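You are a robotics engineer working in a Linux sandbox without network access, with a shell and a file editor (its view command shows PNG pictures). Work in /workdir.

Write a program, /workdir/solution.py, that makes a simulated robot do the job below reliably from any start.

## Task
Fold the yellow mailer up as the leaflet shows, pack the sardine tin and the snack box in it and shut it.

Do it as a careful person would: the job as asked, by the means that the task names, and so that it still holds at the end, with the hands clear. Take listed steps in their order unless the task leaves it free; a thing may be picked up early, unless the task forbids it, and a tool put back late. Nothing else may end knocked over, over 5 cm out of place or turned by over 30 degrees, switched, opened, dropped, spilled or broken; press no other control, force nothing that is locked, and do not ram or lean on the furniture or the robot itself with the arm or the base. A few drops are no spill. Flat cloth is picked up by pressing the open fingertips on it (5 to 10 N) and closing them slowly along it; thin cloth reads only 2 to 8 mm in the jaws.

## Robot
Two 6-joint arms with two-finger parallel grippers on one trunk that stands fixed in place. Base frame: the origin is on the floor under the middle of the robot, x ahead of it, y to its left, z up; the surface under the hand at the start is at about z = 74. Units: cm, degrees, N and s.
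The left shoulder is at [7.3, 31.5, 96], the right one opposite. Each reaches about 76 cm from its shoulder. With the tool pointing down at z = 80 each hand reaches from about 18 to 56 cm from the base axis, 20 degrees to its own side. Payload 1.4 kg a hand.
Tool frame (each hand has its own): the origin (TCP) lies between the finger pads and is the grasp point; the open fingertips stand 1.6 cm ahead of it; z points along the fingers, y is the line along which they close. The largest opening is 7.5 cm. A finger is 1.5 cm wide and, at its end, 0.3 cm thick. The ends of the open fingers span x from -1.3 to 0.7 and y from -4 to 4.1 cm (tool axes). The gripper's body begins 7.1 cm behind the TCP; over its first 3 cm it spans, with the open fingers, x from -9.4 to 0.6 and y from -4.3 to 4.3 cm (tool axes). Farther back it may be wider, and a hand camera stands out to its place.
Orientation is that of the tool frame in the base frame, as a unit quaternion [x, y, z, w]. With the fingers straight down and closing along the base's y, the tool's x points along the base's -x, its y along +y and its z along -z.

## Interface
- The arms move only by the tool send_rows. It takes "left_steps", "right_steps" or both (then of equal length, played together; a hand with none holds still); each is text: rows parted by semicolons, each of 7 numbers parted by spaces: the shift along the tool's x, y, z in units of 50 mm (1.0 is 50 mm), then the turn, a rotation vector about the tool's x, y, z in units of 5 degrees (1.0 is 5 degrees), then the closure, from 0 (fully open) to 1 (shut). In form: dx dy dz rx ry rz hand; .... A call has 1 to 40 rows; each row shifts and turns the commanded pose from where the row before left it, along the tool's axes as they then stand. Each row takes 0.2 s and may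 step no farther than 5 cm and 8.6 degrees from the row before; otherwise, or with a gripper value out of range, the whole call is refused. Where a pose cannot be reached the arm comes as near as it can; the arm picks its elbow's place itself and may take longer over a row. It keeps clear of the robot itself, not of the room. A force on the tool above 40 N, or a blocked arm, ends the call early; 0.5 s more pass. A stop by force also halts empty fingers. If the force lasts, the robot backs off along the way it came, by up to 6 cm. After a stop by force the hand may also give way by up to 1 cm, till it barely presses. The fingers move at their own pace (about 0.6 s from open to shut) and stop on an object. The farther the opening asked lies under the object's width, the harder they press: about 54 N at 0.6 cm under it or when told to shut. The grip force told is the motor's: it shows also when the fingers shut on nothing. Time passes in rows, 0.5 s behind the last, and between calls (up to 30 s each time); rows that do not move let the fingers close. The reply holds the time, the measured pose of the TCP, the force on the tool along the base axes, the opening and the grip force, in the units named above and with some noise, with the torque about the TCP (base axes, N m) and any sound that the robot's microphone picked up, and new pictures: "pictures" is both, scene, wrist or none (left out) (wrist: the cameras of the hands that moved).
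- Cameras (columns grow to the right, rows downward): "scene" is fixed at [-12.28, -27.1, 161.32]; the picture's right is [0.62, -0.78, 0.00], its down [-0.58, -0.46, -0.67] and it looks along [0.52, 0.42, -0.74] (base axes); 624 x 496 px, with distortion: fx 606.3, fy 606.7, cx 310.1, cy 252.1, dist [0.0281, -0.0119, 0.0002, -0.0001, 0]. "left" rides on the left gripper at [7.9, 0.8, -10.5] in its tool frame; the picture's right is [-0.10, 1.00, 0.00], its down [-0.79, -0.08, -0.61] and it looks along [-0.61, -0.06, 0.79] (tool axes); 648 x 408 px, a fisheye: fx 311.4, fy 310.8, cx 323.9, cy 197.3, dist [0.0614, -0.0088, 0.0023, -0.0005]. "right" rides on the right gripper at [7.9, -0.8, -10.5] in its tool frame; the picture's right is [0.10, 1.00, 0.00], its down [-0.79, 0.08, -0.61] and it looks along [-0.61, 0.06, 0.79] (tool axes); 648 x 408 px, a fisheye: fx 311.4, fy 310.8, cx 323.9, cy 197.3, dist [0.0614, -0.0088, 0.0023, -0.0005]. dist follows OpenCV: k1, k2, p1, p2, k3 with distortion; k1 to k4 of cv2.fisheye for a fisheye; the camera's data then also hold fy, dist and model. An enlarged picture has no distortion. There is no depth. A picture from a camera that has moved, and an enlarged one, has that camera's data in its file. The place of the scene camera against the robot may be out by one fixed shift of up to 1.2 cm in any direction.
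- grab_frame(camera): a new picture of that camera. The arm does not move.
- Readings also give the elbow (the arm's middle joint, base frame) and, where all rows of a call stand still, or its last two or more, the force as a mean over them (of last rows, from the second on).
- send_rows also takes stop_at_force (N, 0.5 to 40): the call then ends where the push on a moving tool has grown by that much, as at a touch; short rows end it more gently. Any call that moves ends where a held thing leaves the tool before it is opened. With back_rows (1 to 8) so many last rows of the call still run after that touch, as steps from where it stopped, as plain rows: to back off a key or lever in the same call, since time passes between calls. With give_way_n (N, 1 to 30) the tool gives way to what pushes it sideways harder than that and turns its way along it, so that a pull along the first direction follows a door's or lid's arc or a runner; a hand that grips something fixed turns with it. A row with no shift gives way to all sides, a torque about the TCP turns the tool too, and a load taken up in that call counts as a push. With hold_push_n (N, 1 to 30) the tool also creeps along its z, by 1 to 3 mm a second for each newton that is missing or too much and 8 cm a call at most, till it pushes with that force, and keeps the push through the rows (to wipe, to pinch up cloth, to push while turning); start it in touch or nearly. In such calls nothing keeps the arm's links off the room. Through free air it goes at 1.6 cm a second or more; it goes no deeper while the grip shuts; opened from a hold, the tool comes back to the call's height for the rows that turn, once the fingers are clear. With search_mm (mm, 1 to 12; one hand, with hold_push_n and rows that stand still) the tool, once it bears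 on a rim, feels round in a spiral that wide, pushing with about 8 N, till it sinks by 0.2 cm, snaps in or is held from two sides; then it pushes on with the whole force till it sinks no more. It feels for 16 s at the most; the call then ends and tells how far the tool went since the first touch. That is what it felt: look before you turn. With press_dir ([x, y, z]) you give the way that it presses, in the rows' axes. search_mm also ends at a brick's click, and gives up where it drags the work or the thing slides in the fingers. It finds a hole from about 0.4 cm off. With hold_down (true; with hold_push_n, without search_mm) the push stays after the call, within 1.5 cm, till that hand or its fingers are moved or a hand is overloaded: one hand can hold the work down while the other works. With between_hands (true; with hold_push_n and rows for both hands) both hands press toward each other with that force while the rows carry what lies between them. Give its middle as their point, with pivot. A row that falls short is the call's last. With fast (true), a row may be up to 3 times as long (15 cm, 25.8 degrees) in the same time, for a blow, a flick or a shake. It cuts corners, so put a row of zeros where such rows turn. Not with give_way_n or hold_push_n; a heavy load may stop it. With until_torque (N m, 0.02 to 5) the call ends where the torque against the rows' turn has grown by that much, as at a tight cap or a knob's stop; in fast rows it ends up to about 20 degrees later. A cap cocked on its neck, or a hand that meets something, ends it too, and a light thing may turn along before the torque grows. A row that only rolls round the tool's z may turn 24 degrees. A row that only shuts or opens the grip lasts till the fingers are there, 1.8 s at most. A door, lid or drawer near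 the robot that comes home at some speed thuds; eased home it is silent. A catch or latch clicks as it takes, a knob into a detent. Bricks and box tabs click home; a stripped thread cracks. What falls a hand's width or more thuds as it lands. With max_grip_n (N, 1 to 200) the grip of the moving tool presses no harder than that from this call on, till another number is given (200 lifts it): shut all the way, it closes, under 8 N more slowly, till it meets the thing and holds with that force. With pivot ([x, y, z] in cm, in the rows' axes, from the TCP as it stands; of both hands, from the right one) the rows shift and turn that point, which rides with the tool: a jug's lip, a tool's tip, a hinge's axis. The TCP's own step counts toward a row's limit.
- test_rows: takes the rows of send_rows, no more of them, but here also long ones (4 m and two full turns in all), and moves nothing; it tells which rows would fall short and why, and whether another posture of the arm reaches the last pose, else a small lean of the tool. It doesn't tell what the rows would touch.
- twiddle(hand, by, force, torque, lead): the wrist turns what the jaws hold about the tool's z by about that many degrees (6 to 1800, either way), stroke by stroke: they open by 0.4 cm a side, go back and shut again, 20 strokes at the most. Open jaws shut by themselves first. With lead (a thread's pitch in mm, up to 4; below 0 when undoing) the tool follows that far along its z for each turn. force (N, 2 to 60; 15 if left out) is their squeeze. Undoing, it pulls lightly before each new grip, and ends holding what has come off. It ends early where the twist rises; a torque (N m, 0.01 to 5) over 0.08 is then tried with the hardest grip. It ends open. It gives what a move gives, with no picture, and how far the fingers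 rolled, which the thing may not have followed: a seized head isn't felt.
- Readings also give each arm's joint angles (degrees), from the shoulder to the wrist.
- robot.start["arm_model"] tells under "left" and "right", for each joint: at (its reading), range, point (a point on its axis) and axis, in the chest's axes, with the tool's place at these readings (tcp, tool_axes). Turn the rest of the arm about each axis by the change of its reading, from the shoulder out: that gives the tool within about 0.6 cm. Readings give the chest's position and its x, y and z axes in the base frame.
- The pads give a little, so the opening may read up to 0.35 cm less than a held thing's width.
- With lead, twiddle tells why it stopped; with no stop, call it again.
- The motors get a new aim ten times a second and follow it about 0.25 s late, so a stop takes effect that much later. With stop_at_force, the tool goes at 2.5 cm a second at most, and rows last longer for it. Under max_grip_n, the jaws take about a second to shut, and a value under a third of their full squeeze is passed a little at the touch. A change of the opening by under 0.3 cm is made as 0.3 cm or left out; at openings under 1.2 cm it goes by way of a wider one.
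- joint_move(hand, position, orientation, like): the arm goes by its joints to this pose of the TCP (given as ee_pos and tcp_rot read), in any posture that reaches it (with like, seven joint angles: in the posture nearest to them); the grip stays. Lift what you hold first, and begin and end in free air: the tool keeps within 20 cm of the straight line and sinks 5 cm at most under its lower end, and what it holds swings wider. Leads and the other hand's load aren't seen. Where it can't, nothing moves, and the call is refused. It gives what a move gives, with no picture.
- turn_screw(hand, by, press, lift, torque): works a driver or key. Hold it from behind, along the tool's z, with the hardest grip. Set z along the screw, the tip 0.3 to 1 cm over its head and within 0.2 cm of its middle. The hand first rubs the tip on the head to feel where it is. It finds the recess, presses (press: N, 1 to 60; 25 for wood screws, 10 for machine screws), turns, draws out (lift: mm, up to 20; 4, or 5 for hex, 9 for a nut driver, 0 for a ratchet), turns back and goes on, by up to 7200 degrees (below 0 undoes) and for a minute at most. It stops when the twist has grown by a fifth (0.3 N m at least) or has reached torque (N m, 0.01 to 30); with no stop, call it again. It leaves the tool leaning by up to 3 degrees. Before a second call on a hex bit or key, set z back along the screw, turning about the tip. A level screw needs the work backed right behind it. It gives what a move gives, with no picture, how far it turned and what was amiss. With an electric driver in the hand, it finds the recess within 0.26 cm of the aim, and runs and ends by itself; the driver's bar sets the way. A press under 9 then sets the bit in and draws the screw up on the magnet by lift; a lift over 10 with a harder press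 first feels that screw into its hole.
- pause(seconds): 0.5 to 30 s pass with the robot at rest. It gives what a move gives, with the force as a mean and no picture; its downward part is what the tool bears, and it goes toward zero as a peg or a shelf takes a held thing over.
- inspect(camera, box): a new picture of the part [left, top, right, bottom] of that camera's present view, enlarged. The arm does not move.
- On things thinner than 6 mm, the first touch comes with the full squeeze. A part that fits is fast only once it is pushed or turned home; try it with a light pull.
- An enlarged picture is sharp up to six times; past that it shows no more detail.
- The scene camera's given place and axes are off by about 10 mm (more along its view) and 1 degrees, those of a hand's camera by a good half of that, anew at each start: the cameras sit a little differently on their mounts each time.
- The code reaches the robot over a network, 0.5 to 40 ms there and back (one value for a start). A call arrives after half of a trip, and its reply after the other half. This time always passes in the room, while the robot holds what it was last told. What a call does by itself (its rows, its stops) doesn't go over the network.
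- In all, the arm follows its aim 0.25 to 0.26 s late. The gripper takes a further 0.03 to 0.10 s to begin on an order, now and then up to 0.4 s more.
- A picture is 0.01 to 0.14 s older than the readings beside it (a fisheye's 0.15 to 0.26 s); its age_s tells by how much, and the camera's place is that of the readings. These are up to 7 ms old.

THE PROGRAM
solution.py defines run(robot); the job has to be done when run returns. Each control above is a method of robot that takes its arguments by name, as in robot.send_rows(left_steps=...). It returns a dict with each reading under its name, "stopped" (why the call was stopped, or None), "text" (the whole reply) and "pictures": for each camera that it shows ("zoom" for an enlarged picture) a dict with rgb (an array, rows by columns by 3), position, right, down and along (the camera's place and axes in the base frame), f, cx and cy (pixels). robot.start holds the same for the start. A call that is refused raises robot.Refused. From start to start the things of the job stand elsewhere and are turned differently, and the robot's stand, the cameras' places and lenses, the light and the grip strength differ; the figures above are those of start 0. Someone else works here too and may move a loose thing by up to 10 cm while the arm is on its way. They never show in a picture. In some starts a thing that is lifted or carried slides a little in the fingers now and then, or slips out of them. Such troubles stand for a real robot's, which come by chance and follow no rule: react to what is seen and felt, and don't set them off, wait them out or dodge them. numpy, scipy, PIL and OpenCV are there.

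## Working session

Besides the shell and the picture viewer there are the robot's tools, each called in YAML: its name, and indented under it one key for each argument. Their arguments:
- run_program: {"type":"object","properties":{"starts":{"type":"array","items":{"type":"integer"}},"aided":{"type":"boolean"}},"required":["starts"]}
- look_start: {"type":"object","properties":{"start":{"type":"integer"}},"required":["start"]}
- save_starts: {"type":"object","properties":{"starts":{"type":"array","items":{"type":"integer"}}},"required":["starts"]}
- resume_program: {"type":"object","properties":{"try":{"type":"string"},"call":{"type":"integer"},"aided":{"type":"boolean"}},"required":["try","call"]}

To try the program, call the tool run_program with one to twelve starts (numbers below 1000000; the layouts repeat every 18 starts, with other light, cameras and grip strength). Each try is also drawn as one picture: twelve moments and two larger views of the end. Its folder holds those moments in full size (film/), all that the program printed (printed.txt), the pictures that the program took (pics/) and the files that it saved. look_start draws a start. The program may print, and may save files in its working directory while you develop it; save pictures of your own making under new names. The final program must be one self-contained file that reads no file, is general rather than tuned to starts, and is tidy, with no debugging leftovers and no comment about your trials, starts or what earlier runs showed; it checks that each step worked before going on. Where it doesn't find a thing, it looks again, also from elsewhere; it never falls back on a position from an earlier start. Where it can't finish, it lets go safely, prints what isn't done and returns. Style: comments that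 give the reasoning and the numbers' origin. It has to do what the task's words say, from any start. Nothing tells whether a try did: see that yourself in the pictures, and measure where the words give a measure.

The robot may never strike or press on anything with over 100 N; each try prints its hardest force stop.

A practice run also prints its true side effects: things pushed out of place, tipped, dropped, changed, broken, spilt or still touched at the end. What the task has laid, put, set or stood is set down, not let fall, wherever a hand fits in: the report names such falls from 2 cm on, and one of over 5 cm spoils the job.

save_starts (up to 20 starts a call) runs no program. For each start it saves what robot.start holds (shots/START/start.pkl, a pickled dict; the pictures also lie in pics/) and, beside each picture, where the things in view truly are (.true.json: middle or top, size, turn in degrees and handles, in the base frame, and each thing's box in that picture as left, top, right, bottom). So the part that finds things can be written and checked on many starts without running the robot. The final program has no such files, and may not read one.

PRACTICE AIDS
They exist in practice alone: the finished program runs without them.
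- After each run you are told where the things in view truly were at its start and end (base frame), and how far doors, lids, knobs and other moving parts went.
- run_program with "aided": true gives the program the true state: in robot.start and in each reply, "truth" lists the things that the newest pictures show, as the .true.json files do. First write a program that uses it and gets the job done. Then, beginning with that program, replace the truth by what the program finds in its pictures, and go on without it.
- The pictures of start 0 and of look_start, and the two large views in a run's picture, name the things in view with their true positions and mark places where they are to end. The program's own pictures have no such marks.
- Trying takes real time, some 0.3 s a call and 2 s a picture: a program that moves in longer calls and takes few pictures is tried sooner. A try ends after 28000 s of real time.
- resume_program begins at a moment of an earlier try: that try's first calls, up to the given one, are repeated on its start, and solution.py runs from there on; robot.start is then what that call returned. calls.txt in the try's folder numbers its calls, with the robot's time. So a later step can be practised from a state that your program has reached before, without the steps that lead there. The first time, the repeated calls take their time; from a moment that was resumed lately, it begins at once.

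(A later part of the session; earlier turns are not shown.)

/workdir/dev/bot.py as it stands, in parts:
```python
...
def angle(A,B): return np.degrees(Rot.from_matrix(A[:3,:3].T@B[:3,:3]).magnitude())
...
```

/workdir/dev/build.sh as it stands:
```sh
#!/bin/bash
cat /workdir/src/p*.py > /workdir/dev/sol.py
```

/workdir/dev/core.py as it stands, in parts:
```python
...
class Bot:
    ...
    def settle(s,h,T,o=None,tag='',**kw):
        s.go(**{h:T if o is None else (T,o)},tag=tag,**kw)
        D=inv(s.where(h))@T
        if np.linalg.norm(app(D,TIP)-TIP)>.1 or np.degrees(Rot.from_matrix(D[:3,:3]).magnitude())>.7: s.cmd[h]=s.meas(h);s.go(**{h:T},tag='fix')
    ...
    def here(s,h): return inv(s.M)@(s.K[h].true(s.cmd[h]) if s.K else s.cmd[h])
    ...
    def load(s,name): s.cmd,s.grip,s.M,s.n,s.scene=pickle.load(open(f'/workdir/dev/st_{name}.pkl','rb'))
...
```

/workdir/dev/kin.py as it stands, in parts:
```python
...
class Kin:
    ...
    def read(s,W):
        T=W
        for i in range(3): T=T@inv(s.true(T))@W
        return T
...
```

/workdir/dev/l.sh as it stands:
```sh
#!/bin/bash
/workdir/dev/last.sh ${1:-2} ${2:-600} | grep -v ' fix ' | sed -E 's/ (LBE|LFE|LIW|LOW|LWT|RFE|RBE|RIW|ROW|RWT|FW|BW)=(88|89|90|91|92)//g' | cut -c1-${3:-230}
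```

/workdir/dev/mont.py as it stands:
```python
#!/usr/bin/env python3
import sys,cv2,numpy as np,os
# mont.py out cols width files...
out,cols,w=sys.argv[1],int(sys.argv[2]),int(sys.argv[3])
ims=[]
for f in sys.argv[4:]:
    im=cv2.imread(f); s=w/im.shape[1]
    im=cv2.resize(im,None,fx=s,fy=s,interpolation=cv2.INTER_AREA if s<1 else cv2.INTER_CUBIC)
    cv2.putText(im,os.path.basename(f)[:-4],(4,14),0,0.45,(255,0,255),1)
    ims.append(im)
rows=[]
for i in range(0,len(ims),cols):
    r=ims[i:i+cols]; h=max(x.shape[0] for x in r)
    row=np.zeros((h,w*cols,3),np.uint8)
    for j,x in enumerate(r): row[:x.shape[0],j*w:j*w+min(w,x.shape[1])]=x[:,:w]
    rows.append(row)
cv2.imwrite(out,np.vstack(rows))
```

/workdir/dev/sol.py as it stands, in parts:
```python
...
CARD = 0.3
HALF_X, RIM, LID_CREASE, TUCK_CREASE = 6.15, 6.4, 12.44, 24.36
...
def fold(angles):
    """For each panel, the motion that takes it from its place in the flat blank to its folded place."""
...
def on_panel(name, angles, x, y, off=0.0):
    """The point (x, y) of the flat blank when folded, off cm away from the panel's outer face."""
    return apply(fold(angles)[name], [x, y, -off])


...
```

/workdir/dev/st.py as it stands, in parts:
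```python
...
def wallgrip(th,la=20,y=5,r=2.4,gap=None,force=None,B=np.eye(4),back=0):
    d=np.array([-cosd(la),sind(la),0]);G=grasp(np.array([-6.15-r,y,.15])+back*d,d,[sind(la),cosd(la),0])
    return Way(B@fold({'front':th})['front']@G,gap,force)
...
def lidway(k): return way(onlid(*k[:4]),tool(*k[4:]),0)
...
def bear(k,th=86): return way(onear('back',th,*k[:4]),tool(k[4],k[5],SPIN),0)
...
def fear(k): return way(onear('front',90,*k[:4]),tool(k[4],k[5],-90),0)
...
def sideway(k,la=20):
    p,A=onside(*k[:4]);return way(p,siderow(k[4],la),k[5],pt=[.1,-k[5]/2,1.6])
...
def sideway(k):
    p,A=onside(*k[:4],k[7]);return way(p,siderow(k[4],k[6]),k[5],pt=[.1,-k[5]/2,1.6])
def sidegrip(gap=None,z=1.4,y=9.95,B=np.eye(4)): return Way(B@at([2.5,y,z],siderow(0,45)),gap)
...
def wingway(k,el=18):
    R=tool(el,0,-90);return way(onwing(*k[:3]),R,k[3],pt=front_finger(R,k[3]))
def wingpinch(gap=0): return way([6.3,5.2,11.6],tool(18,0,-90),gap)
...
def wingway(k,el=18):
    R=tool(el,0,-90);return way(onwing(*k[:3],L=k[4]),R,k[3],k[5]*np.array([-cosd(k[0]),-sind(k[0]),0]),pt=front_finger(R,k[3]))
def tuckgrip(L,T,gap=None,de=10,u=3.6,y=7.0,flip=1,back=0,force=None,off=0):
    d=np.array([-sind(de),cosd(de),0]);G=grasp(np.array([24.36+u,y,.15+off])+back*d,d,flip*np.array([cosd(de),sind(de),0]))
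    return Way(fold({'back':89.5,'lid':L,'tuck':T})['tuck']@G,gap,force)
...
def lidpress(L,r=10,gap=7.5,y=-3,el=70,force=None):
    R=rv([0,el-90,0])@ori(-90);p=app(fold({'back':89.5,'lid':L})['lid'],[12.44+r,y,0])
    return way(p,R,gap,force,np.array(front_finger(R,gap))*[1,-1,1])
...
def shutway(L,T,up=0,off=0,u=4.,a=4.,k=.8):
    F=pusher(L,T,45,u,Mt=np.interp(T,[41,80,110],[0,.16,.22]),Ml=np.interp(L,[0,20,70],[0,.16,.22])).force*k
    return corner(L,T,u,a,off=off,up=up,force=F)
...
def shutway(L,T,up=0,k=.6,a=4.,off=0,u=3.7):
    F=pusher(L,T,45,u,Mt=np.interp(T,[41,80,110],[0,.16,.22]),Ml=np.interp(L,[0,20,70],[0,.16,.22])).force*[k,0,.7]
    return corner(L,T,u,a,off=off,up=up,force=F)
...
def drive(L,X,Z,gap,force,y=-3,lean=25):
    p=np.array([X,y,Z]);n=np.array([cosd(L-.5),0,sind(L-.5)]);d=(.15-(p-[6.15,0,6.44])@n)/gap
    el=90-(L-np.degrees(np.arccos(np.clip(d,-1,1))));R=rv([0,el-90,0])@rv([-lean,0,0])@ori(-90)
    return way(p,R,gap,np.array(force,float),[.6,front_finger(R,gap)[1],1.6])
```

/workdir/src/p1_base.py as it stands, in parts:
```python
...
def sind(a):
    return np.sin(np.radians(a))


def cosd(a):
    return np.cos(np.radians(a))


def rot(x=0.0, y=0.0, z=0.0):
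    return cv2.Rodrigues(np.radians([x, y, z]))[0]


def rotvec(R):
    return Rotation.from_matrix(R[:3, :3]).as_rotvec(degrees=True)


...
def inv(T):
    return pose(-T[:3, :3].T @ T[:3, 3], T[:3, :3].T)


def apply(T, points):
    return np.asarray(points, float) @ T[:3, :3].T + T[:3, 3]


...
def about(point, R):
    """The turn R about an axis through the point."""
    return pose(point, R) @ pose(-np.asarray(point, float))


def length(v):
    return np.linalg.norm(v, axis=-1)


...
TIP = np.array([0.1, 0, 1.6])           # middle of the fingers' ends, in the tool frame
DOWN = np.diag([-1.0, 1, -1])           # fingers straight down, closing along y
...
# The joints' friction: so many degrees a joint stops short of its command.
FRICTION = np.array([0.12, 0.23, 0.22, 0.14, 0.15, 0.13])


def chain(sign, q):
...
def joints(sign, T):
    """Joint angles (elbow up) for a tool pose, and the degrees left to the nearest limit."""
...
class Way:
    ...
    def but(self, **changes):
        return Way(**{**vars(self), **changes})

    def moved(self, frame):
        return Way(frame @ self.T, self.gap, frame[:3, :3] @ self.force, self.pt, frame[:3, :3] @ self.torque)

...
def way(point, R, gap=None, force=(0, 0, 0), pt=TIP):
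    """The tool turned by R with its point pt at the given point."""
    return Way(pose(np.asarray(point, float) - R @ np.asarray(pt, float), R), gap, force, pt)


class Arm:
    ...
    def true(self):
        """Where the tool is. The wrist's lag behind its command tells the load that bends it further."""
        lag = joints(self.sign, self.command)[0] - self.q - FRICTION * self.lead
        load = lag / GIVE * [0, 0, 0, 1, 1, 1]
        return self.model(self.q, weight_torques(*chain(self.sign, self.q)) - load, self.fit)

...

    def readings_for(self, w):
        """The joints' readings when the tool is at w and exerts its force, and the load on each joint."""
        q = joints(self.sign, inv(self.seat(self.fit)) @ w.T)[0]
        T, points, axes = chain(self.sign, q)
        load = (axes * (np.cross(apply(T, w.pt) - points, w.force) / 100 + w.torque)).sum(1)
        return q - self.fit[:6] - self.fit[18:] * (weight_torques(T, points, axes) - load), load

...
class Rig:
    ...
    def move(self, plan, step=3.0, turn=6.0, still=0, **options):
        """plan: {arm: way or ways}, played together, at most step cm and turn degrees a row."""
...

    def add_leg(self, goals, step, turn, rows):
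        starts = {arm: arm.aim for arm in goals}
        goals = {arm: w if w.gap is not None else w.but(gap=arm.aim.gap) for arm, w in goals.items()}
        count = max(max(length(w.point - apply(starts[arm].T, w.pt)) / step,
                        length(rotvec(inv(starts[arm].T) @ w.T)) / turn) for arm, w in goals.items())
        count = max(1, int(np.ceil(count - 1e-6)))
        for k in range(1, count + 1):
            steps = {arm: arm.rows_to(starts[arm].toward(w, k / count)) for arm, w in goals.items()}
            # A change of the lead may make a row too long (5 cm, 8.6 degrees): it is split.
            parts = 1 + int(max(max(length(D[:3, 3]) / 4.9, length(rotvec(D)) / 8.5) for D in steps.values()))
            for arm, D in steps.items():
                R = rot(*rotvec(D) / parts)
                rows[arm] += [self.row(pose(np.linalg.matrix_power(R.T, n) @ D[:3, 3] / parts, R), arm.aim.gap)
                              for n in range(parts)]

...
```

```bash
cd /workdir; f(){ grep -v ' fix ' runs/$1_start15/log.txt | sed -E 's/ (LBE|LFE|LIW|LOW|LWT|RFE|RBE|RIW|ROW|RWT|FW|BW)=(88|89|90|91|92)//g; s/ M=\[([0-9.-]*), ([0-9.-]*), [0-9.]*\]/ \1,\2/' | cut -c1-$2; }; f 052 150 | tail -n +14; echo; f 060 190 | grep -v more; echo; f 061 190
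```

```text
#250 set t439 L(-0.10,-0.11,0.49) F(1,-2,2) o5.52 | L=-3 40.6,-0.2,4,t0 
#251 open t440 L(-0.05,-0.13,0.46) F(-2,1,2) o6.32 | L=-5 40.3,-0.3,4,t0 
#252 out t444 L(-5.87,31.94,13.88) F(3,-1,1) o3.04 | 40.4,-0.3,4,t0 
{'name': 'sardine tin', 'centre': [39.7, -0.5, 75.3], 'size': [10.4, 5.6, 2.0], 'yaw': -89.0, 'tilt': 0, 'foot_top_z': [74.3, 76.3]}
#253 above t446 R(49.95,-24.70,90.79) F(-8,-2,-1) o7.5 | L=-1 40.4,-0.3,4,t0 
#254 near t447 R(50.01,-24.69,78.05) F(0,0,1) o7.5 | L=-1 40.4,-0.3,4,t0 
#257 down t450 R(49.76,-24.30,74.61) F(-0,-0,1) o7.5 | L=-1 40.4,-0.3,4,t0 
#259 grip t455 R(49.75,-24.38,74.15) F(0,-1,1) o5.02 | L=-1 40.4,-0.3,4,t0 
9.7
#260 lift t456 R(49.59,-24.45,85.19) F(1,2,-2) o5.02 | L=-1 40.4,-0.3,4,t0 
#261 over t459 R(-3.26,0.10,11.46) F(-6,-6,-2) o5.02 | L=-1 40.4,-0.3,4,t0 
#262 over t461 R(-0.51,0.24,7.05) F(-3,-0,0) o5.02 | L=-1 40.4,-0.3,4,t0 
#265 in t464 R(0.20,0.41,4.30) F(-1,-1,0) o5.02 | L=-3 40.8,-0.6,2,t0  the right forearm leant on something, up to 4 N
#268 set t467 R(-0.37,-0.13,2.40) F(3,2,2) o5.02 | L=-2 41.0,-0.7,1,t0 
#269 open t468 R(-0.46,-0.14,2.41) F(-1,-0,2) o5.92 | L=-2 41.0,-0.7,1,t0 
#270 out t473 R(-6.02,-32.27,14.12) F(1,1,0) o2.94 | 41.0,-0.7,1,t0 
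{'name': 'snack box', 'centre': [39.9, -0.4, 77.3], 'size': [11.5, 5.2, 2.0], 'yaw': 94.0, 'tilt': 0, 'foot_top_z': [76.3, 78.3]}
SAVED l 271
#272 pre t475 L(-5.93,8.81,8.04) F(-3,2,1) o3.04 | L=-2 41.0,-0.7,1,t0 
#273 in t476 L(-6.12,4.03,2.58) F(-1,2,1) o2.73 | L=-2 41.0,-0.7,1,t0 
#274  t478 L(-6.15,4.03,2.57) F(-0,3,1) o0.22 | L=-1 41.1,-0.7,1,t0 
#275 out t481 R(1.96,-22.23,11.98) F(-2,2,0) o4.84 | L=-1 41.1,-0.7,1,t0 
#276 w0 t482 R(8.15,-17.73,11.59) F(-2,1,0) o4.84 | L=-1 41.1,-0.7,1,t0 
#278 w145 t487 R(5.06,-6.17,11.69) F(-2,-2,-2) o4.22 | L=-6 RWING=143 41.3,-0.4,2,t0 
#279 pre t488 R(6.27,-5.54,11.53) F(-2,-2,0) o3.25 | L=-3 RWING=146 41.4,-0.4,2,t0 
#280 pinch t494 R(6.10,-5.40,11.56) F(-2,-1,1) o1.55 | RWING=161 41.4,-0.4,2,t0 
#281 back t498 R(1.96,-21.67,11.99) F(4,-3,-1) o5.02 | RWING=93 41.4,-0.4,2,t0 
#282  t499 L(-6.03,4.11,2.61) F(0,1,1) o2.6 | RWING=93 41.4,-0.4,2,t0 
#283 letgo t501 L(-6.39,12.30,11.22) F(-0,-0,-1) o2.6 | RWING=93 41.4,-0.4,2,t0 
#284  t504 R(-5.83,-19.87,14.18) F(-1,-1,0) o2.91 | RWING=93 41.4,-0.4,2,t0 
#285  t506 L(-5.92,29.98,13.90) F(-0,-0,-1) o2.91 | RWING=93 41.4,-0.4,2,t0 
#286 pre t508 R(-6.02,-8.55,8.11) F(2,-1,1) o2.91 | RWING=93 41.4,-0.4,2,t0 
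#287 in t509 R(-6.09,-3.82,2.59) F(-1,-1,1) o2.64 | RWING=93 41.4,-0.4,2,t0 
#289  t512 R(-6.21,-4.00,2.48) F(0,-1,1) o0.22 | RWING=93 41.4,-0.4,2,t0 
#290 up t513 R(-6.29,-4.00,2.63) F(1,-1,-5) o0.22 | RWING=93 41.3,-0.4,2,t0 
#291 carry t514 R(-6.59,-3.95,2.72) F(3,1,-2) o0.22 | RWING=93 40.1,-1.9,-1,t1 
#292 down t515 R(-6.62,-4.01,2.59) F(-0,-0,-0) o0.22 | RWING=93 40.1,-1.9,-1,t0 
#295 out t519 L(2.09,22.05,12.03) F(-2,-2,0) o5.12 | RWING=93 40.2,-1.9,-1,t0 
#296 w0 t521 L(8.33,17.43,11.74) F(-2,0,1) o5.12 | RWING=93 40.2,-1.9,-1,t0 
#299 w145 t526 L(5.30,6.14,12.06) F(-0,2,-2) o4.19 | LWING=142 L=-4 40.7,-2.3,-3,t0 
#300 pre t528 L(6.13,5.33,11.82) F(-1,2,0) o3.22 | LWING=143 L=-2 40.7,-2.3,-3,t0 
#301 pinch t534 L(6.23,5.22,11.81) F(-1,2,0) o1.58 | LWING=161 L=1 40.7,-2.3,-3,t0 
#302 back t537 L(1.86,21.69,12.02) F(2,0,-2) o4.96 | LWING=94 RWING=93 40.8,-2.3,-3,t0 
#303  t538 R(-5.39,-3.93,2.73) F(-0,-0,1) o2.6 | LWING=94 RWING=93 40.8,-2.3,-3,t0 
#304 letgo t540 R(-6.14,-12.08,11.33) F(-1,1,-2) o2.6 | LWING=94 RWING=93 40.8,-2.3,-3,t0 
#305 round t546 R(9.08,-1.09,3.89) F(3,-1,1) o0.0 | LWING=94 RWING=93 40.8,-2.3,-3,t0 
#306 stop t547 R(7.36,-1.23,2.99) F(2,-0,-2) o0.0 | LWING=94 RWING=93 40.8,-2.3,-3,t0 
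SAVED m 309
#310 near t554 L(6.33,12.65,26.72) F(-1,-0,-2) o4.06 | LWING=94 RWING=93 40.8,-2.3,-3,t0 
#311 at t555 L(6.21,5.09,21.94) F(2,-1,0) o4.06 | LWING=94 RWING=93 40.8,-2.3,-3,t0 
#314  t559 L(6.31,5.28,21.69) F(-3,-1,0) o0.19 | LWING=94 RWING=93 40.8,-2.3,-3,t0 
#315 T20 t560 L(4.73,5.24,21.58) F(2,1,3) o0.22 | LWING=94 L=2 RWING=93 TF=15 40.8,-2.3,-3,t0 
#316 T40 t562 L(3.94,5.20,21.02) F(1,-0,3) o0.22 | LWING=94 L=2 RWING=93 TF=36 40.9,-2.3,-4,t0 
#317 T60 t564 L(3.01,5.08,20.13) F(-1,1,3) o0.22 | LWING=94 L=3 RWING=93 TF=56 40.9,-2.3,-4,t0 
#318 T80 t568 L(2.63,5.08,19.05) F(0,1,2) o0.22 | LWING=94 L=3 RWING=93 TF=76 41.0,-2.3,-5,t0 
#320 back t570 L(3.78,5.12,20.69) F(-4,0,-0) o0.19 | LWING=94 L=1 RWING=93 TF=47 41.0,-2.5,-4,t0 
#321  t572 L(3.80,5.13,20.68) F(-1,-1,1) o3.01 | LWING=94 L=1 RWING=93 TF=41 41.0,-2.5,-4,t0 
#322 off t573 L(0.31,12.61,24.00) F(1,-1,-1) o3.01 | LWING=94 L=1 RWING=93 41.0,-2.5,-4,t0 
SAVED n 322

#323 near t579 L(6.44,-2.99,23.32) F(6,-4,3) o7.5 | L=1 RWING=93 TF=41 40.9,-2.5,-4,t0 
#324 at t580 L(4.85,-2.94,21.36) F(-0,-0,-1) o7.5 | L=1 RWING=93 TF=41 40.9,-2.5,-4,t0 
#327 (10, 45) [ 1.3 -3.  20.5] t584 L(1.80,-2.96,21.11) F(3,-4,1) o7.5 R(6.84,-1.04,3.25) F(0,1,-1) o0.0 | L=7 RWING=93 TF=42 40.9,-2.5,-4,t0 
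    [-0.4 -0.  -0.6  0.8  1.1 -0.4]
#328 (20, 50) [-1.2 -3.  19.1] t586 L(-0.67,-2.99,19.67) F(2,-0,2) o7.16 R(6.84,-1.04,3.25) F(-0,0,0) o0.0 | L=15 RWING=93 TF=53 40.9,-2.5,-4,t0 
    [-0.5 -0.  -0.6  0.2  1.1 -0.3]
#329 (29, 55) [-3.1 -3.  17.5] t587 L(-2.98,-2.96,17.62) F(-3,4,1) o7.16 R(6.84,-1.04,3.25) F(0,0,-0) o0.0 | L=26 RWING=93 TF=60 40.9,-2.5,-4,t0 
    [-0.1 -0.  -0.1 -0.1  0.5 -0.2]
#330 (35, 65) [-4.2 -3.  15.8] t589 L(-4.66,-2.95,15.79) F(-2,2,2) o6.57 R(6.70,-1.04,3.17) F(1,1,-0) o0.0 | LWING=94 L=34 RWING=93 TF=64 40.8,-2.5,-4,t0 
    [ 0.3 -0.1  0.  -0.2 -0.4  0.3]
#331 (35, 65) [-4.2 -3.  15.8] t590 L(-4.82,-2.95,15.66) F(-0,2,4) o6.57 R(6.70,-1.04,3.17) F(-1,0,-1) o0.0 | LWING=94 L=35 RWING=93 TF=64 40.8,-2.5,-4,t0 
    [ 0.5 -0.1  0.1 -0.4 -1.   0.7]
#332 (39, 80) [-4.5 -3.  14.1] t591 L(-5.57,-2.81,13.88) F(-4,2,3) o6.01 R(6.68,-1.01,3.12) F(2,2,-1) o0.0 | LWING=94 L=42 RWING=93 TF=72 40.8,-2.6,-4,t0 
    [ 0.9 -0.2  0.3 -0.4 -1.8  0.2]
#333 (39, 80) [-4.5 -3.  14.1] t592 L(-5.55,-2.79,13.87) F(-5,2,4) o6.01 R(6.68,-1.01,3.12) F(1,1,-0) o0.0 | LWING=94 L=42 RWING=93 TF=73 40.8,-2.6,-4,t0 
    [ 0.9 -0.2  0.3 -0.4 -2.2  0.2]
#334 (42, 95) [-4.3 -3.  12.8] t594 L(-4.69,-2.86,12.71) F(-5,1,4) o5.36 R(6.70,-1.00,3.09) F(3,0,-0) o0.0 | LWING=94 L=42 RWING=93 TF=98 40.8,-2.6,-4,t0 
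    [ 0.2 -0.1  0.1 -0.2 -0.9 -0.2]
#335 (46, 105) [-4.2 -3.  11.6] t595 L(-4.35,-2.88,11.52) F(-2,-0,4) o4.99 R(6.71,-0.97,3.09) F(4,1,-0) o0.0 | LWING=94 L=46 RWING=93 TF=112 40.8,-2.6,-4,t0 
    [-0.  -0.1  0.1  0.2 -0.6 -0. ]
#336 (52, 107) [-4.6 -3.  10.5] t596 L(-4.99,-2.91,9.93) F(-1,-1,3) o4.99 R(6.74,-1.01,3.14) F(2,1,-2) o0.0 | LWING=94 L=55 RWING=93 TF=112 40.8,-2.6,-3,t0 
    [ 0.3 -0.1  0.5 -0.6 -0.8  0.1]
#337 (52, 107) [-4.6 -3.  10.5] t597 L(-4.95,-2.91,9.95) F(-2,-1,2) o4.99 R(6.74,-1.02,3.14) F(2,0,-1) o0.0 | LWING=94 L=55 RWING=93 TF=112 40.9,-2.6,-4,t0 
    [ 0.3 -0.1  0.5 -0.4 -0.5 -0. ]
#338 (58, 107) [-5.  -3.   9.3] t598 L(-5.18,-2.90,9.12) F(-2,-1,2) o5.3 R(6.74,-1.01,3.13) F(2,2,-0) o0.0 | LWING=94 L=58 RWING=93 TF=111 40.9,-2.6,-4,t0 
    [ 0.1 -0.1  0.2 -0.2 -0.6  0. ]
#339 (64, 107) [-5.2 -3.   8.1] t600 L(-5.32,-2.87,7.97) F(0,-1,0) o5.61 R(6.77,-1.00,3.16) F(4,0,-1) o0.0 | LWING=94 L=64 RWING=93 TF=111 40.9,-2.6,-4,t0 
    [ 0.1 -0.1  0.2 -0.8 -0.1 -0. ]
#340 (69, 104) [-5.5 -3.   7.2] t600 L(-5.40,-2.89,7.22) F(-3,0,1) o6.04 R(6.75,-1.00,3.15) F(3,0,-1) o0.0 | LWING=94 L=66 RWING=93 TF=111 40.9,-2.6,-4,t0 
    [-0.2 -0.1 -0.1 -0.3  0.4 -0.2]
SAVED o 341
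[ 1.46702247 -0.83636623  0.55083012 -1.64577976 -3.50910767  0.04703536]
#342 take t603 L(0.61,-4.07,10.09) F(-2,3,1) o7.47 R(6.93,-1.14,3.27) F(3,-0,-1) o0.0 | LWING=93 L=59 RWING=93 TF=96 41.0,-2.7,-4,t0 
#344 press80 t605 L(-2.17,-3.82,8.72) F(1,-1,1) o7.5 R(6.88,-1.14,3.24) F(-0,-1,-0) o0.0 | LWING=93 L=74 RWING=93 TF=74 39.9,-2.5,-6,t0 
#345 press88 t607 L(-2.45,-3.73,7.46) F(1,-0,3) o7.5 R(6.88,-1.15,3.24) F(-1,-0,1) o0.0 | LWING=93 L=83 RWING=93 TF=64 39.9,-2.5,-6,t0 
#346 press90 t609 L(-2.41,-3.71,7.22) F(1,-1,6) o7.5 R(6.88,-1.15,3.24) F(-1,2,1) o0.0 | LWING=93 L=85 RWING=93 TF=57 39.9,-2.5,-6,t0 
#347 press90 t611 L(-2.32,-3.62,7.07) F(1,-1,12) o7.5 R(6.88,-1.15,3.24) F(-0,1,-0) o0.0 | LWING=93 L=86 RWING=93 TF=54 39.9,-2.5,-6,t0 
#349  t618 L(-5.48,-3.73,11.96) F(4,-7,-1) o7.47 | LWING=93 L=59 RWING=93 TF=63 39.9,-2.5,-6,t0 
#350 rest t628 L(-5.48,-3.73,11.96) F(0,-2,-2) o7.47 R(6.88,-1.15,3.24) F(0,1,-1) o0.0 | LWING=93 L=59 RWING=93 TF=63 39.9,-2.5,-6,t0 

#342 (73, -5.6, 7) t602 L(-4.69,-3.17,7.61) F(-2,1,3) o6.01 R(6.90,-1.04,3.19) F(2,0,-1) o0.0 | LWING=93 L=62 RWING=93 TF=117 41.0,-2.9,-4,t0 
    [-0.9  0.2 -0.6  0.5  2.6 -0.4]
#343 (73, -5.6, 7) t603 L(-4.79,-3.23,7.64) F(-1,0,2) o6.01 R(6.90,-1.04,3.19) F(2,1,0) o0.0 | LWING=93 L=62 RWING=93 TF=116 41.0,-2.9,-4,t0 
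    [-0.8  0.2 -0.6  0.4  1.9 -0.3]
#344 (77, -5.8, 7) t604 L(-4.72,-3.27,8.01) F(-1,1,6) o6.01 R(6.95,-1.07,3.21) F(4,0,-1) o0.0 | LWING=93 L=60 RWING=93 TF=115 41.0,-2.9,-4,t0 
    [-1.1  0.3 -1.   0.5  3.  -0.2]
#345 (77, -5.8, 7) t606 L(-4.91,-3.34,7.82) F(-2,2,6) o6.01 R(6.95,-1.07,3.21) F(4,1,-2) o0.0 | LWING=93 L=63 RWING=93 TF=113 41.0,-2.9,-4,t0 
    [-0.9  0.3 -0.8  1.   2.  -0.4]
#346 (81, -6.2, 6.9) t607 L(-5.61,-3.40,7.12) F(-5,5,6) o6.39 R(6.95,-1.20,3.24) F(-1,1,0) o0.0 | LWING=93 L=74 RWING=93 TF=101 41.0,-2.9,-4,t0 
    [-0.6  0.4 -0.2  1.   1.5  0. ]
#347 (81, -6.2, 6.9) t608 L(-5.80,-3.61,6.94) F(2,-1,6) o6.35 R(6.95,-1.20,3.24) F(-0,2,-0) o0.0 | LWING=93 L=77 RWING=93 TF=100 41.0,-2.9,-4,t0 
    [-0.4  0.6 -0.   1.1  1.1  0.3]
#348 (85, -6.8, 6.6) t609 L(-6.67,-3.61,6.30) F(0,-0,3) o7.19 R(6.95,-1.20,3.24) F(-1,-1,-1) o0.0 | LWING=93 L=86 RWING=93 TF=93 40.9,-3.0,-4,t0 
    [-0.1  0.6  0.3  1.3  0.6  0.8]
#349 (85, -6.8, 6.6) t610 L(-6.84,-3.50,6.32) F(1,0,3) o7.19 R(6.95,-1.20,3.24) F(1,1,-0) o0.0 | LWING=93 L=87 RWING=93 TF=93 40.8,-2.9,-4,t0 
    [ 0.   0.5  0.3  1.  -0.   0.9]
#350 (89, -7, 6.3) t611 L(-7.05,-3.41,6.32) F(1,0,5) o7.5 R(6.95,-1.20,3.24) F(-0,-0,-0) o0.0 | LWING=93 L=87 RWING=93 TF=92 40.9,-2.9,-4,t0 
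    [ 0.   0.4 -0.   0.9  0.1  0.7]
#351 (89, -7, 6.3) t612 L(-7.02,-3.42,6.36) F(4,-5,4) o7.5 R(6.95,-1.20,3.24) F(0,1,0) o0.0 | LWING=93 L=87 RWING=93 TF=92 40.9,-2.9,-4,t0 
    [ 0.   0.4 -0.1  1.   0.1  0.8]
SAVED p 352
[-1.34729261  1.54408824 -1.15012859  3.44132756  4.          1.368116  ]
#353 press90 t615 L(-0.01,-3.93,6.49) F(1,1,4) o7.5 R(6.95,-1.20,3.24) F(-0,-1,0) o0.0 | LWING=93 L=91 RWING=93 TF=89 40.9,-2.9,-4,t0 
#354 press90 t617 L(0.08,-3.80,6.42) F(3,-1,10) o7.5 R(6.95,-1.20,3.24) F(1,1,-0) o0.0 | LWING=93 L=91 RWING=93 TF=89 40.9,-2.9,-4,t0 
#356  t626 L(-3.68,-3.79,6.71) F(0,0,-2) o7.47 | LWING=93 L=91 RWING=93 TF=89 40.9,-2.9,-4,t0  left hand out of reach, approached as far as the arm can: row 18 (row 18: the arm would meet th
#357 rest t637 L(-3.66,-3.81,6.73) F(-0,-1,-1) o7.47 R(6.92,-1.21,3.24) F(-0,0,1) o0.0 | LWING=93 L=91 RWING=93 TF=89 40.9,-2.9,-4,t0 
```

```bash
cd /workdir
python3 - <<'E'
import re
p='src/p1_base.py';s=open(p).read()
s=s.replace('''    def readings_for(self, w):''','''    def correct(self, gain):
        """Trims the command by a share of what the tool lacks to its aim, and tells that in cm."""
        now, seat = self.true(), inv(self.seat(self.fit))
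        lack = joints(self.sign, seat @ self.aim.T)[0] - joints(self.sign, seat @ now)[0]
        self.trim = np.clip(self.trim + gain * lack, -MOST_TRIM, MOST_TRIM)
        return max(length(apply(now, self.aim.pt) - self.aim.point), 0.15 * length(rotvec(inv(now) @ self.aim.T)))

    def readings_for(self, w):''')
s=s.replace('''FRICTION = np.array([0.12, 0.23, 0.22, 0.14, 0.15, 0.13])
''','''FRICTION = np.array([0.12, 0.23, 0.22, 0.14, 0.15, 0.13])
MOST_TRIM = np.array([2.5, 2.5, 2.5, 7, 7, 5])          # degrees; about 8 N at the fingertips
''')
s=s.replace('''    def add_leg(self''','''    def settle(self, plan, tries=3, within=0.15, gain=0.7, **options):
        """As move, and then makes up for what friction and loads keep the tools short of their aims."""
        heard = ""
        for _ in range(tries):
            heard += self.move(plan, **options)
            plan = {arm: arm.aim for arm in plan}
            if max([arm.correct(gain) for arm in plan]) < within:
                break
        return heard

    def add_leg(self''')
open(p,'w').write(s)
E
cat > src/p4_ways.py <<'E'


# ---------------------------------------------------------------- strokes
# All in the mailer's frame and for the left hand; the right hand's are their mirror images.

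def across(lean=0.0, pitch=0.0):
    """Jaws closing along X. The wrist leans to the hand's own side and, by pitch, toward the lid."""
    return rot(y=pitch) @ rot(-lean) @ rot(z=-90) @ DOWN


def along(lean=0.0, pitch=0.0):
    """The same with the jaws closing along Y."""
    return rot(-lean) @ rot(y=pitch) @ DOWN


def slanted(elevation, azimuth=0.0, spin=0.0):
    """Fingers coming in low from the side, the wrist swung toward the front by azimuth."""
    return rot(z=azimuth) @ along(90 - elevation) @ rot(z=-spin)


def finger(gap, side, x=0.1):
    """The inner edge of one finger's end. For across, side 1 is the finger nearer the lid."""
    return [x, side * gap / 2, 1.6]


def rolled(angle):
    """The floor tipped up about the back crease."""
    return about([HALF_X, 0, CARD / 2], rot(y=angle))


def heeled(angle):
    """The mailer tipped about its right edge, which lifts the left one."""
    return about([0, -10.32, 0], rot(angle))


def overlook():
    """The camera looks at the whole mailer from the front corner, 30 cm away."""
    return way([1, 0, 5], rot(z=35) @ across(28), 7.5, pt=[-2, 0, 20]).but(pt=TIP)


def beside():
    """High beside the mailer: the way from one stroke to the next leads through here."""
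    return way([-2, 27, 14], rot(z=30) @ across(30), 3)


def pinch(pitch, lean, x=-5.4, z=CARD, gap=7.5, press=0):
    """One fingertip on the floor next to the front crease, the other beyond the front wall's edge."""
    return way([x, 3, z], across(lean, pitch), gap, [0, 0, -press], finger(gap, 1, 0.65 if lean else 0.1))


def wall_grip(angle, gap=None, back=0.0, y=4.5):
    """The front wall between the pads. The hand leans to its own side to leave the middle free."""
    return way([-HALF_X, y + back * sind(42), 2.55 + back * cosd(42)], across(42), gap).moved(
        about([-HALF_X, 0, CARD / 2], rot(y=angle - 90)))


def lid_push(angle, r, y, off, elevation, azimuth):
    """Shut fingers behind the lid, r cm from the back crease."""
    return way(on_panel("back", {"back": angle}, HALF_X + r, y, off), slanted(elevation, azimuth), 0)


# They go in flat under the wing and stand up as the lid comes over; the last column is the
# angle to which the holding hand leans the front wall meanwhile, to keep out of the lid's way.
LID_PUSH = [(50, 15, 9.8, 1.5, 17, 0, 105), (75, 14.3, 8.8, 1, 20, 3, 105), (100, 13, 8, 0.7, 28, 6, 90),
            (115, 12, 7.5, 0.6, 40, 8, 75), (128, 11, 7.5, 0.5, 52, 10, 60), (138, 9.6, 7.5, 0.4, 58, 10, 50),
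            (147, 8.5, 7.5, 0.3, 62, 10, 46)]


def back_ear_push(wall, angle, u, r, off, azimuth):
    """Shut fingers on the back ear, u cm from its crease and r cm above the floor."""
    point = on_panel("left back ear", {"back": wall, "left back ear": angle}, HALF_X + r, 10 + u, off)
    return way(point, slanted(30, azimuth, 10), 0)


def front_ear_push(angle, u, off, azimuth):
    point = on_panel("left front ear", {"front": 90, "left front ear": angle}, -HALF_X - 3, 10 + u, off)
    return way(point, slanted(42, azimuth, -90), 0)


# A crease keeps a little over half of its greatest bend, so the ears go to 160 to stay at 90.
# The back ear is pushed low down, where the push doesn't bend its wall back.
BACK_EAR = [(0, 8, 1.5, 1.8, 2), (0, 4.2, 1.5, 1.8, 2), (30, 4.2, 1.5, 0.8, 10), (60, 4.2, 1.5, 0.6, 18),
            (90, 4.2, 1.4, 0.4, 25), (120, 4.2, 1.4, 0.3, 28), (145, 4.3, 1.4, 0.4, 30), (160, 4.4, 1.4, 0.5, 32)]
FRONT_EAR = [(0, 8, 1.6, 5), (0, 4, 1.6, 5), (30, 4.1, 0.6, 5), (60, 4.2, 0.6, 3), (90, 4.2, 0.6, 0),
             (120, 4.2, 0.5, -3), (145, 4.3, 0.4, -6), (160, 4.4, 0.3, -8)]


def side_push(outer, over, u, off, lean, gap, pitch, x):
    """The leading finger under the inner wall, u cm from its crease; over is the bend of both top creases."""
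    top = min(0.72 * over, 92)
    point = on_panel("left inner", {"left outer": outer, "left top": top, "left inner": over - top}, x, 17.31 + u, off)
    return way(point, along(lean, pitch), gap, [0, 0, -3 * (over > 80)], finger(gap, -1))


# The shut fingers raise the side; then they open, so that the trailing one stays outside the
# outer wall while the leading one draws the inner wall over and down.
SIDE_PUSH = [(20, 0, 4.4, 1.5, 55, 0, -22, 1), (40, 0, 4.5, 0.7, 55, 0, -28, 1.5), (65, 0, 4.6, 0.3, 52, 0, -38, 2.2),
             (92, 0, 4.6, 0.1, 46, 3, -45, 2.5), (90, 35, 4.6, 0.1, 40, 6, -45, 2.5), (90, 65, 4.6, 0, 32, 7, -45, 2.5),
             (90, 90, 4.6, 0, 25, 7.2, -45, 2.5), (90, 112, 4.7, 0, 18, 6.5, -45, 2.5),
             (90, 135, 4.9, 0, 10, 5, -45, 2.5), (90, 152, 5.2, 0, 3, 3.8, -45, 2.5)]


def side_grip(gap, z, y=9.9, press=0, pt=TIP):
    """The jaws astride the doubled side wall, so low that the palm lies just over its top."""
    return way([2.5, y, z], along(0, -45), gap).but(force=[0, 0, -press], pt=pt)


PALM = [0.6, 0, -7.1]


def wing_push(angle, u, off, gap, lid=0, push=0):
    """The finger nearer the front leads the wing round; the lid gives way by the angle lid meanwhile."""
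    point = on_panel("left wing", {"back": 88.5, "lid": lid, "left wing": angle}, LID_CREASE + 5.2, 9.21 + u, off)
    return way(point, across(72), gap, [-push * cosd(angle), -push * sind(angle), 0], finger(gap, -1))


WING_PUSH = [(0, 8, 1.6, 5), (0, 4, 1.6, 5), (20, 4.2, 0.3, 6, 13, 4), (45, 4.2, 0.3, 7, 16, 4), (70, 4.2, 0.3, 7.5, 11, 4),
             (95, 4.1, 0.3, 7.5, 3, 4), (120, 4, 0.2, 6.2, 0, 4), (145, 4, 0.1, 4.2, 0, 4)]


def wing_pinch(gap):
    """The wing and the lid between the pads."""
    return way([6.3, 5.2, 11.6], across(72), gap)


def backstop(push=0.0):
    """Shut fingers behind the back wall, so that the mailer can't slide away from the lid's hand."""
    return way([6.9, 1.2, 3.1], slanted(20), 0, [-push, 0, 0])


def lid_angles(lid, tuck=0):
    return {"back": 89.5, "lid": lid, "tuck": tuck}


def tuck_grip(angle, gap=None, back=0.0):
    """The tuck flap of the upright lid between the pads, turned to the angle."""
    upright = way([HALF_X, 5.3 + back * cosd(35), 21.7 + back * sind(35)], across(55), gap)
    hinge = on_panel("lid", lid_angles(0), TUCK_CREASE, 0, -CARD / 2)
    return upright.moved(about(hinge, rot(y=-angle))).but(torque=[0, -0.2 * angle / 80, 0])


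def corner_pinch(lid, tuck, up=0, share=0.6, a=4.0, off=0.0):
    """The front fingertip on the tuck flap, the rear one on the lid a cm from their crease, or lifted by up.

    The force is a share of what the two creases' moments (up to 0.22 N m) ask for."""
    u = 3.7
    p = on_panel("tuck", lid_angles(lid, tuck), TUCK_CREASE + u, -3, off)
    d = on_panel("lid", lid_angles(lid, tuck), TUCK_CREASE - a, -3, off) - p
    gap, turn = min(7.5, length(d)), lid + tuck
    normal = np.interp(tuck, [41, 80, 110], [0, 16, 22]) / u
    lengthwise = (np.interp(lid, [0, 20, 70], [0, 16, 22]) - normal * (u + 11.92 * cosd(tuck))) / (11.92 * sind(tuck))
    force = [-share * (normal * cosd(turn) + lengthwise * sind(turn)), 0, 0.7 * (lengthwise * cosd(turn) - normal * sind(turn))]
    return way(p, across(25, -np.degrees(np.arctan2(d[2], d[0])) - up), gap, force, finger(gap, -1, 0.6))


# First the front finger alone pushes, then both pinch the corner, which bends the flap far enough
# (105 degrees) for its end to pass inside the front wall.
CORNER = [(10, 45, 85), (20, 50, 70), (29, 55, 55), (35, 65, 40), (39, 80, 22), (42, 95, 8), (46, 105, 0, 0.5),
          (52, 107, 0, 0.3, 4.3), (58, 107, 0, 0.3, 4.6), (64, 107, 0, 0.3, 5), (69, 104, 0, 0.3, 5.5)]


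def lid_drive(lid, x, z, gap, press):
    """The front fingertip waits at the rim while the hand pitches, so that the rear one takes the lid down."""
    height = CARD / 2 - (x - HALF_X) * cosd(lid - 0.5) - (z - 6.44) * sind(lid - 0.5)
    pitch = np.degrees(np.arccos(np.clip(height / gap, -1, 1))) - lid
    return way([x, -3, z], across(25, pitch), gap, [0, 0, -press], finger(gap, -1, 0.6))


DRIVE = [(75, -5.6, 7, 6, 2), (81, -6.2, 6.9, 6.3, 3), (85, -6.8, 6.6, 7.2, 3), (89, -7, 6.3, 7.5, 3)]


def lid_press(x, press, z=6.6):
    """One fingertip on the shut lid."""
    return way([x, -3, z], across(0, -10), 7.5, [0, 0, -press], finger(7.5, 1))
E
dev/build.sh; cd dev; python3 - <<'E'
import sol as S, st, numpy as np
def cmp(n,a,b):
    print(n,np.abs(a.T-b.T).max().round(3),a.gap,b.gap,None if b.force is None else np.abs(a.force-np.array(b.force)).max().round(2),np.abs(a.pt-b.pt).max())
cmp('wall',S.wall_grip(70,3,5,y=4),st.wallgrip(70,42,4,gap=3,back=5))
cmp('lid',S.lid_push(*S.LID_PUSH[3][:6]),st.lidway(st.LID[5]))
cmp('bear',S.back_ear_push(84,*S.BACK_EAR[4]),st.bear(st.BEAR[4],84))
cmp('fear',S.front_ear_push(*S.FRONT_EAR[5]),st.fear(st.FEAR[5]))
for i in(0,5,8):cmp('side',S.side_push(*S.SIDE_PUSH[i]),st.sideway(st.SIDEP[i]))
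cmp('sg',S.side_grip(3,1.2),st.sidegrip(3,1.2,9.9))
cmp('wing',S.wing_push(*S.WING_PUSH[3]),st.wingway(st.WING[3]))
cmp('wp',S.wing_pinch(2),st.wingpinch(2))
cmp('bs',S.backstop(),st.backstop())
for T in(0,80):cmp('tg',S.tuck_grip(T,3,2),st.tuckgrip(0,T,3,-35,3.3,5.3,back=2))
for i in(0,4,8):cmp('c',S.corner_pinch(*S.CORNER[i]),st.shutway(*st.SHUT[i]))
cmp('d',S.lid_drive(81,-6.2,6.9,6.3,3),st.drive(81,-6.2,6.9,6.3,[0,0,-3]))
cmp('p',S.lid_press(-.85,3),st.lidpress(90,7,el=80))
print(st.tuckgrip(0,0,3,-35,3.3,5.3).T.round(2),S.tuck_grip(0).T.round(2))
E
```

```text
wall 0.0 3 3 None 0.0
lid 0.0 0 0 None 0.0
bear 0.0 0 0 None 0.0
fear 0.0 0 0 None 0.0
side 0.0 0 0 None 0.0
side 0.0 7 7 None 0.0
side 0.0 5 5 None 0.0
sg 0.0 3 3 None 0.0
wing 0.0 7 7 0.0 0.0
wp 0.0 2 2 None 0.0
bs 0.0 0 0 None 0.0
tg 2.0 3 3 None 0.0
tg 1.968 3 3 None 0.0
c 0.0 7.229589032753471 7.229589032753476 0.0 2.6645352591003757e-15
c 0.0 6.094430063624021 6.094430063624023 0.0 1.3322676295501878e-15
c 0.0 5.228481877208577 5.228481877208577 0.0 0.0
d 0.0 6.3 6.3 0.0 0.0
p 0.056 7.5 7.5 None 0.0
[[ 1.000e-02 -1.000e+00 -1.000e-02  6.350e+00]
 [-5.700e-01  0.000e+00 -8.200e-01  6.670e+00]
 [ 8.200e-01  1.000e-02 -5.700e-01  2.249e+01]
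 [ 0.000e+00  0.000e+00  0.000e+00  1.000e+00]] [[-0.    1.    0.    6.15]
 [ 0.57  0.   -0.82  6.55]
 [-0.82 -0.   -0.57 22.7 ]
 [ 0.    0.    0.    1.  ]]
```

```bash
cd /workdir; python3 - <<'E'
p='src/p4_ways.py';s=open(p).read()
a=s.index('    upright = way([HALF_X, 5.3');b=s.index('def corner_pinch')
s=s[:a]+'''    lying = way([TUCK_CREASE + 3.3 + back * sind(35), 5.3 + back * cosd(35), CARD / 2], rot(y=90) @ across(55) @ rot(z=180), gap)
    return lying.moved(fold(lid_angles(0, angle))["tuck"]).but(torque=[0, -0.2 * angle / 80, 0])


'''+s[b:]
open(p,'w').write(s)
E
dev/build.sh; cd dev; python3 - <<'E'
import sol as S, st, numpy as np
for T in(0,80):print(np.abs(S.tuck_grip(T,3,2).T-st.tuckgrip(0,T,3,-35,3.3,5.3,back=2).T).max())
import json,pickle
for i in range(18):
    T=json.load(open(f'/workdir/shots/{i}/pics/000_scene.true.json')) if 0 else None
import glob;print(glob.glob('/workdir/shots/5/*')+glob.glob('/workdir/shots/5/pics/*'))
for i in range(18):
    f=glob.glob(f'/workdir/shots/{i}/pics/*scene.true.json')[0];T=json.load(open(f));T=T['things'] if isinstance(T,dict) and 'things' in T else T
    print(i,[(t['name'][:8],t.get('centre',t.get('top'))[:2],t.get('yaw')) for t in T if 'mailer' not in t['name']])
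E
```

```text
2.6645352591003757e-15
1.7763568394002505e-15
['/workdir/shots/5/start.pkl', '/workdir/shots/5/pics', '/workdir/shots/5/pics/000_scene.png', '/workdir/shots/5/pics/000_left.json', '/workdir/shots/5/pics/000_left.png', '/workdir/shots/5/pics/000_scene.json', '/workdir/shots/5/pics/000_scene.true.json', '/workdir/shots/5/pics/000_right.true.json', '/workdir/shots/5/pics/000_right.png', '/workdir/shots/5/pics/000_left.true.json', '/workdir/shots/5/pics/000_right.json']
0 [('sardine ', [46.6, 32.8], -108.0), ('snack bo', [46.0, -20.1], -10.0), ('tomato p', [45.2, 62.0], -83.0), ('saltine ', [45.2, 53.2], -83.0), ('drying s', [49.2, -46.0], -83.0), ('bag clip', [57.2, -43.5], -86.0), ('saltine ', [54.0, 62.0], -97.0), ('salsa ja', [54.0, 53.2], -97.0), ('crossbar', [45.2, -65.0], -90.0), ('storage ', [51.2, 79.5], -90.0), ('jar labe', [65.2, -46.0], -96.0)]
1 [('sardine ', [54.8, 18.3], -156.0), ('snack bo', [62.7, -32.1], -28.0), ('saltine ', [45.2, 43.2], -83.0), ('tomato p', [45.2, 52.0], -83.0), ('salsa ja', [54.0, 43.2], -97.0), ('saltine ', [54.0, 52.0], -97.0), ('drying s', [49.2, -56.0], -83.0), ('tomato p', [62.8, 43.2], -97.0), ('bag clip', [57.2, -53.5], -86.0)]
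2 [('sardine ', [53.8, 22.5], 56.0), ('snack bo', [46.4, -26.1], 81.0), ('saltine ', [45.2, 43.2], -83.0), ('tomato p', [45.2, 52.0], -83.0), ('salsa ja', [54.0, 43.2], -97.0), ('drying s', [49.2, -56.0], -83.0), ('saltine ', [54.0, 52.0], -97.0), ('bag clip', [57.2, -53.5], -86.0), ('tomato p', [62.8, 43.2], -97.0)]
3 [('sardine ', [58.8, 21.6], 63.0), ('snack bo', [46.9, -27.2], 46.0), ('tomato p', [45.2, 52.0], -83.0), ('saltine ', [45.2, 43.2], -83.0), ('saltine ', [54.0, 52.0], -97.0), ('salsa ja', [54.0, 43.2], -97.0), ('storage ', [51.2, 69.5], -90.0), ('salsa ja', [62.8, 52.0], -83.0), ('tomato p', [62.8, 43.2], -97.0), ('drying s', [49.2, -56.0], -83.0), ('bag clip', [57.2, -53.5], -86.0)]
4 [('sardine ', [45.8, 15.1], -86.0), ('snack bo', [53.3, -36.1], -92.0), ('tomato p', [45.2, 47.0], -83.0), ('saltine ', [45.2, 38.2], -83.0), ('drying s', [49.2, -61.0], -83.0), ('saltine ', [54.0, 47.0], -97.0), ('salsa ja', [54.0, 38.2], -97.0), ('bag clip', [57.2, -58.5], -86.0), ('crossbar', [45.2, -80.0], -90.0), ('storage ', [51.2, 64.5], -90.0)]
5 [('sardine ', [49.4, 14.5], 140.0), ('snack bo', [70.7, -37.0], 70.0), ('tomato p', [50.2, 42.0], -83.0), ('saltine ', [50.2, 33.2], -83.0), ('saltine ', [59.0, 42.0], -97.0)]
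6 [('sardine ', [39.8, 31.7], 64.0), ('snack bo', [52.8, -30.7], 51.0), ('drying s', [54.2, -56.0], -83.0), ('bag clip', [62.2, -53.5], -86.0), ('crossbar', [50.2, -75.0], -90.0)]
7 [('sardine ', [57.1, 37.5], -31.0), ('snack bo', [43.3, -29.8], 29.0), ('saltine ', [45.2, 48.2], -83.0), ('tomato p', [45.2, 57.0], -83.0), ('drying s', [49.2, -51.0], -83.0), ('salsa ja', [54.0, 48.2], -97.0), ('saltine ', [54.0, 57.0], -97.0), ('crossbar', [45.2, -70.0], -90.0), ('bag clip', [57.2, -48.5], -86.0)]
8 [('sardine ', [52.4, 30.3], -83.0), ('snack bo', [56.5, -20.6], -22.0), ('saltine ', [45.2, 53.2], -83.0), ('tomato p', [45.2, 62.0], -83.0), ('salsa ja', [54.0, 53.2], -97.0), ('saltine ', [54.0, 62.0], -97.0), ('drying s', [49.2, -46.0], -83.0), ('bag clip', [57.2, -43.5], -86.0), ('storage ', [51.2, 79.5], -90.0), ('tomato p', [62.8, 53.2], -97.0), ('crossbar', [45.2, -65.0], -90.0), ('salsa ja', [62.8, 62.0], -83.0)]
9 [('sardine ', [41.4, 32.3], -33.0), ('snack bo', [48.3, -22.7], -152.0)]
10 [('sardine ', [46.8, 24.5], 48.0), ('snack bo', [55.6, -14.3], -112.0), ('tomato p', [45.2, 57.0], -83.0), ('saltine ', [45.2, 48.2], -83.0), ('saltine ', [54.0, 57.0], -97.0), ('drying s', [49.2, -51.0], -83.0), ('salsa ja', [54.0, 48.2], -97.0), ('storage ', [51.2, 74.5], -90.0), ('bag clip', [57.2, -48.5], -86.0), ('salsa ja', [62.8, 57.0], -83.0), ('tomato p', [62.8, 48.2], -97.0), ('crossbar', [45.2, -70.0], -90.0)]
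11 [('sardine ', [49.7, 37.9], -22.0), ('snack bo', [25.4, -26.3], 37.0), ('tomato p', [45.2, 62.0], -83.0), ('saltine ', [45.2, 53.2], -83.0), ('saltine ', [54.0, 62.0], -97.0), ('salsa ja', [54.0, 53.2], -97.0)]
12 [('sardine ', [43.9, 23.3], 142.0), ('snack bo', [55.3, -25.0], 114.0), ('drying s', [49.2, -56.0], -83.0), ('saltine ', [45.2, 43.2], -83.0)]
13 [('sardine ', [59.8, 37.2], -148.0), ('snack bo', [44.6, -26.7], 133.0)]
14 [('sardine ', [32.7, 20.1], -96.0), ('snack bo', [64.4, -41.6], -166.0)]
15 [('sardine ', [54.1, 31.5], -29.0), ('snack bo', [59.5, -28.3], 142.0), ('saltine ', [50.2, 48.2], -83.0), ('tomato p', [50.2, 57.0], -83.0), ('saltine ', [59.0, 57.0], -97.0), ('salsa ja', [59.0, 48.2], -97.0), ('drying s', [54.2, -51.0], -83.0), ('storage ', [56.2, 74.5], -90.0), ('tomato p', [67.8, 48.2], -97.0), ('salsa ja', [67.8, 57.0], -83.0)]
16 [('sardine ', [52.9, 29.9], -66.0), ('snack bo', [56.2, -22.5], 56.0), ('drying s', [49.2, -51.0], -83.0), ('tomato p', [45.2, 57.0], -83.0), ('saltine ', [45.2, 48.2], -83.0), ('bag clip', [57.2, -48.5], -86.0), ('saltine ', [54.0, 57.0], -97.0), ('crossbar', [45.2, -70.0], -90.0), ('salsa ja', [54.0, 48.2], -97.0), ('jar labe', [65.2, -51.0], -96.0), ('storage ', [51.2, 74.5], -90.0), ('salsa ja', [62.8, 57.0], -83.0), ('tomato p', [62.8, 48.2], -97.0)]
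17 [('sardine ', [36.1, 34.5], 97.0), ('snack bo', [49.1, -30.4], -89.0), ('drying s', [54.2, -51.0], -83.0), ('crossbar', [50.2, -70.0], -90.0), ('bag clip', [62.2, -48.5], -86.0)]
```

```bash
cd /workdir; python3 - <<'E'
import json,glob
for i in (0,5):
  seen=set()
  for f in glob.glob(f'/workdir/shots/{i}/pics/*.true.json'):
    T=json.load(open(f));T=T['things'] if isinstance(T,dict) and 'things' in T else T
    for t in T:
        if 'mailer' not in t['name'] and t['name'] not in seen: seen.add(t['name']);print(i,t['name'],t.get('centre'),t.get('size'),t.get('foot_top_z'))
E
python3 dev/mont.py /tmp/v.png 3 600 shots/{5,4,0}/pics/000_scene.png shots/{5,4,0}/pics/000_left.png
```

```text
0 sardine tin [46.6, 32.8, 75.2] [10.4, 5.6, 2.0] [74.0, 76.4]
0 snack box [46.0, -20.1, 75.0] [11.5, 5.2, 2.0] [74.0, 76.0]
0 tomato paste can [45.2, 62.0, 78.3] [5.2, 5.2, 8.6] [74.0, 82.6]
0 saltine stack [45.2, 53.2, 78.3] [4.9, 4.9, 8.6] [74.0, 82.6]
0 drying sachet pack [49.2, -46.0, 79.2] [4.6, 2.2, 10.4] [74.0, 84.4]
0 bag clip pack [57.2, -43.5, 79.2] [4.6, 2.2, 10.4] [74.0, 84.4]
0 salsa jar [54.0, 53.2, 78.0] [5.2, 5.2, 8.0] [74.0, 82.0]
0 crossbar [45.2, -65.0, 75.2] [25.4, 2.4, 2.5] [74.0, 76.5]
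0 storage caddy [51.2, 79.5, 77.0] [20.4, 13.7, 6.0] [74.0, 80.0]
0 jar label pack [65.2, -46.0, 79.2] [4.6, 2.2, 10.4] [74.0, 84.4]
5 sardine tin [49.4, 14.5, 75.0] [10.4, 5.6, 2.0] [74.0, 76.0]
5 snack box [70.7, -37.0, 75.0] [11.5, 5.2, 2.0] [74.0, 76.0]
5 tomato paste can [50.2, 42.0, 78.3] [5.2, 5.2, 8.6] [74.0, 82.6]
5 saltine stack [50.2, 33.2, 78.3] [4.9, 4.9, 8.6] [74.0, 82.6]
```

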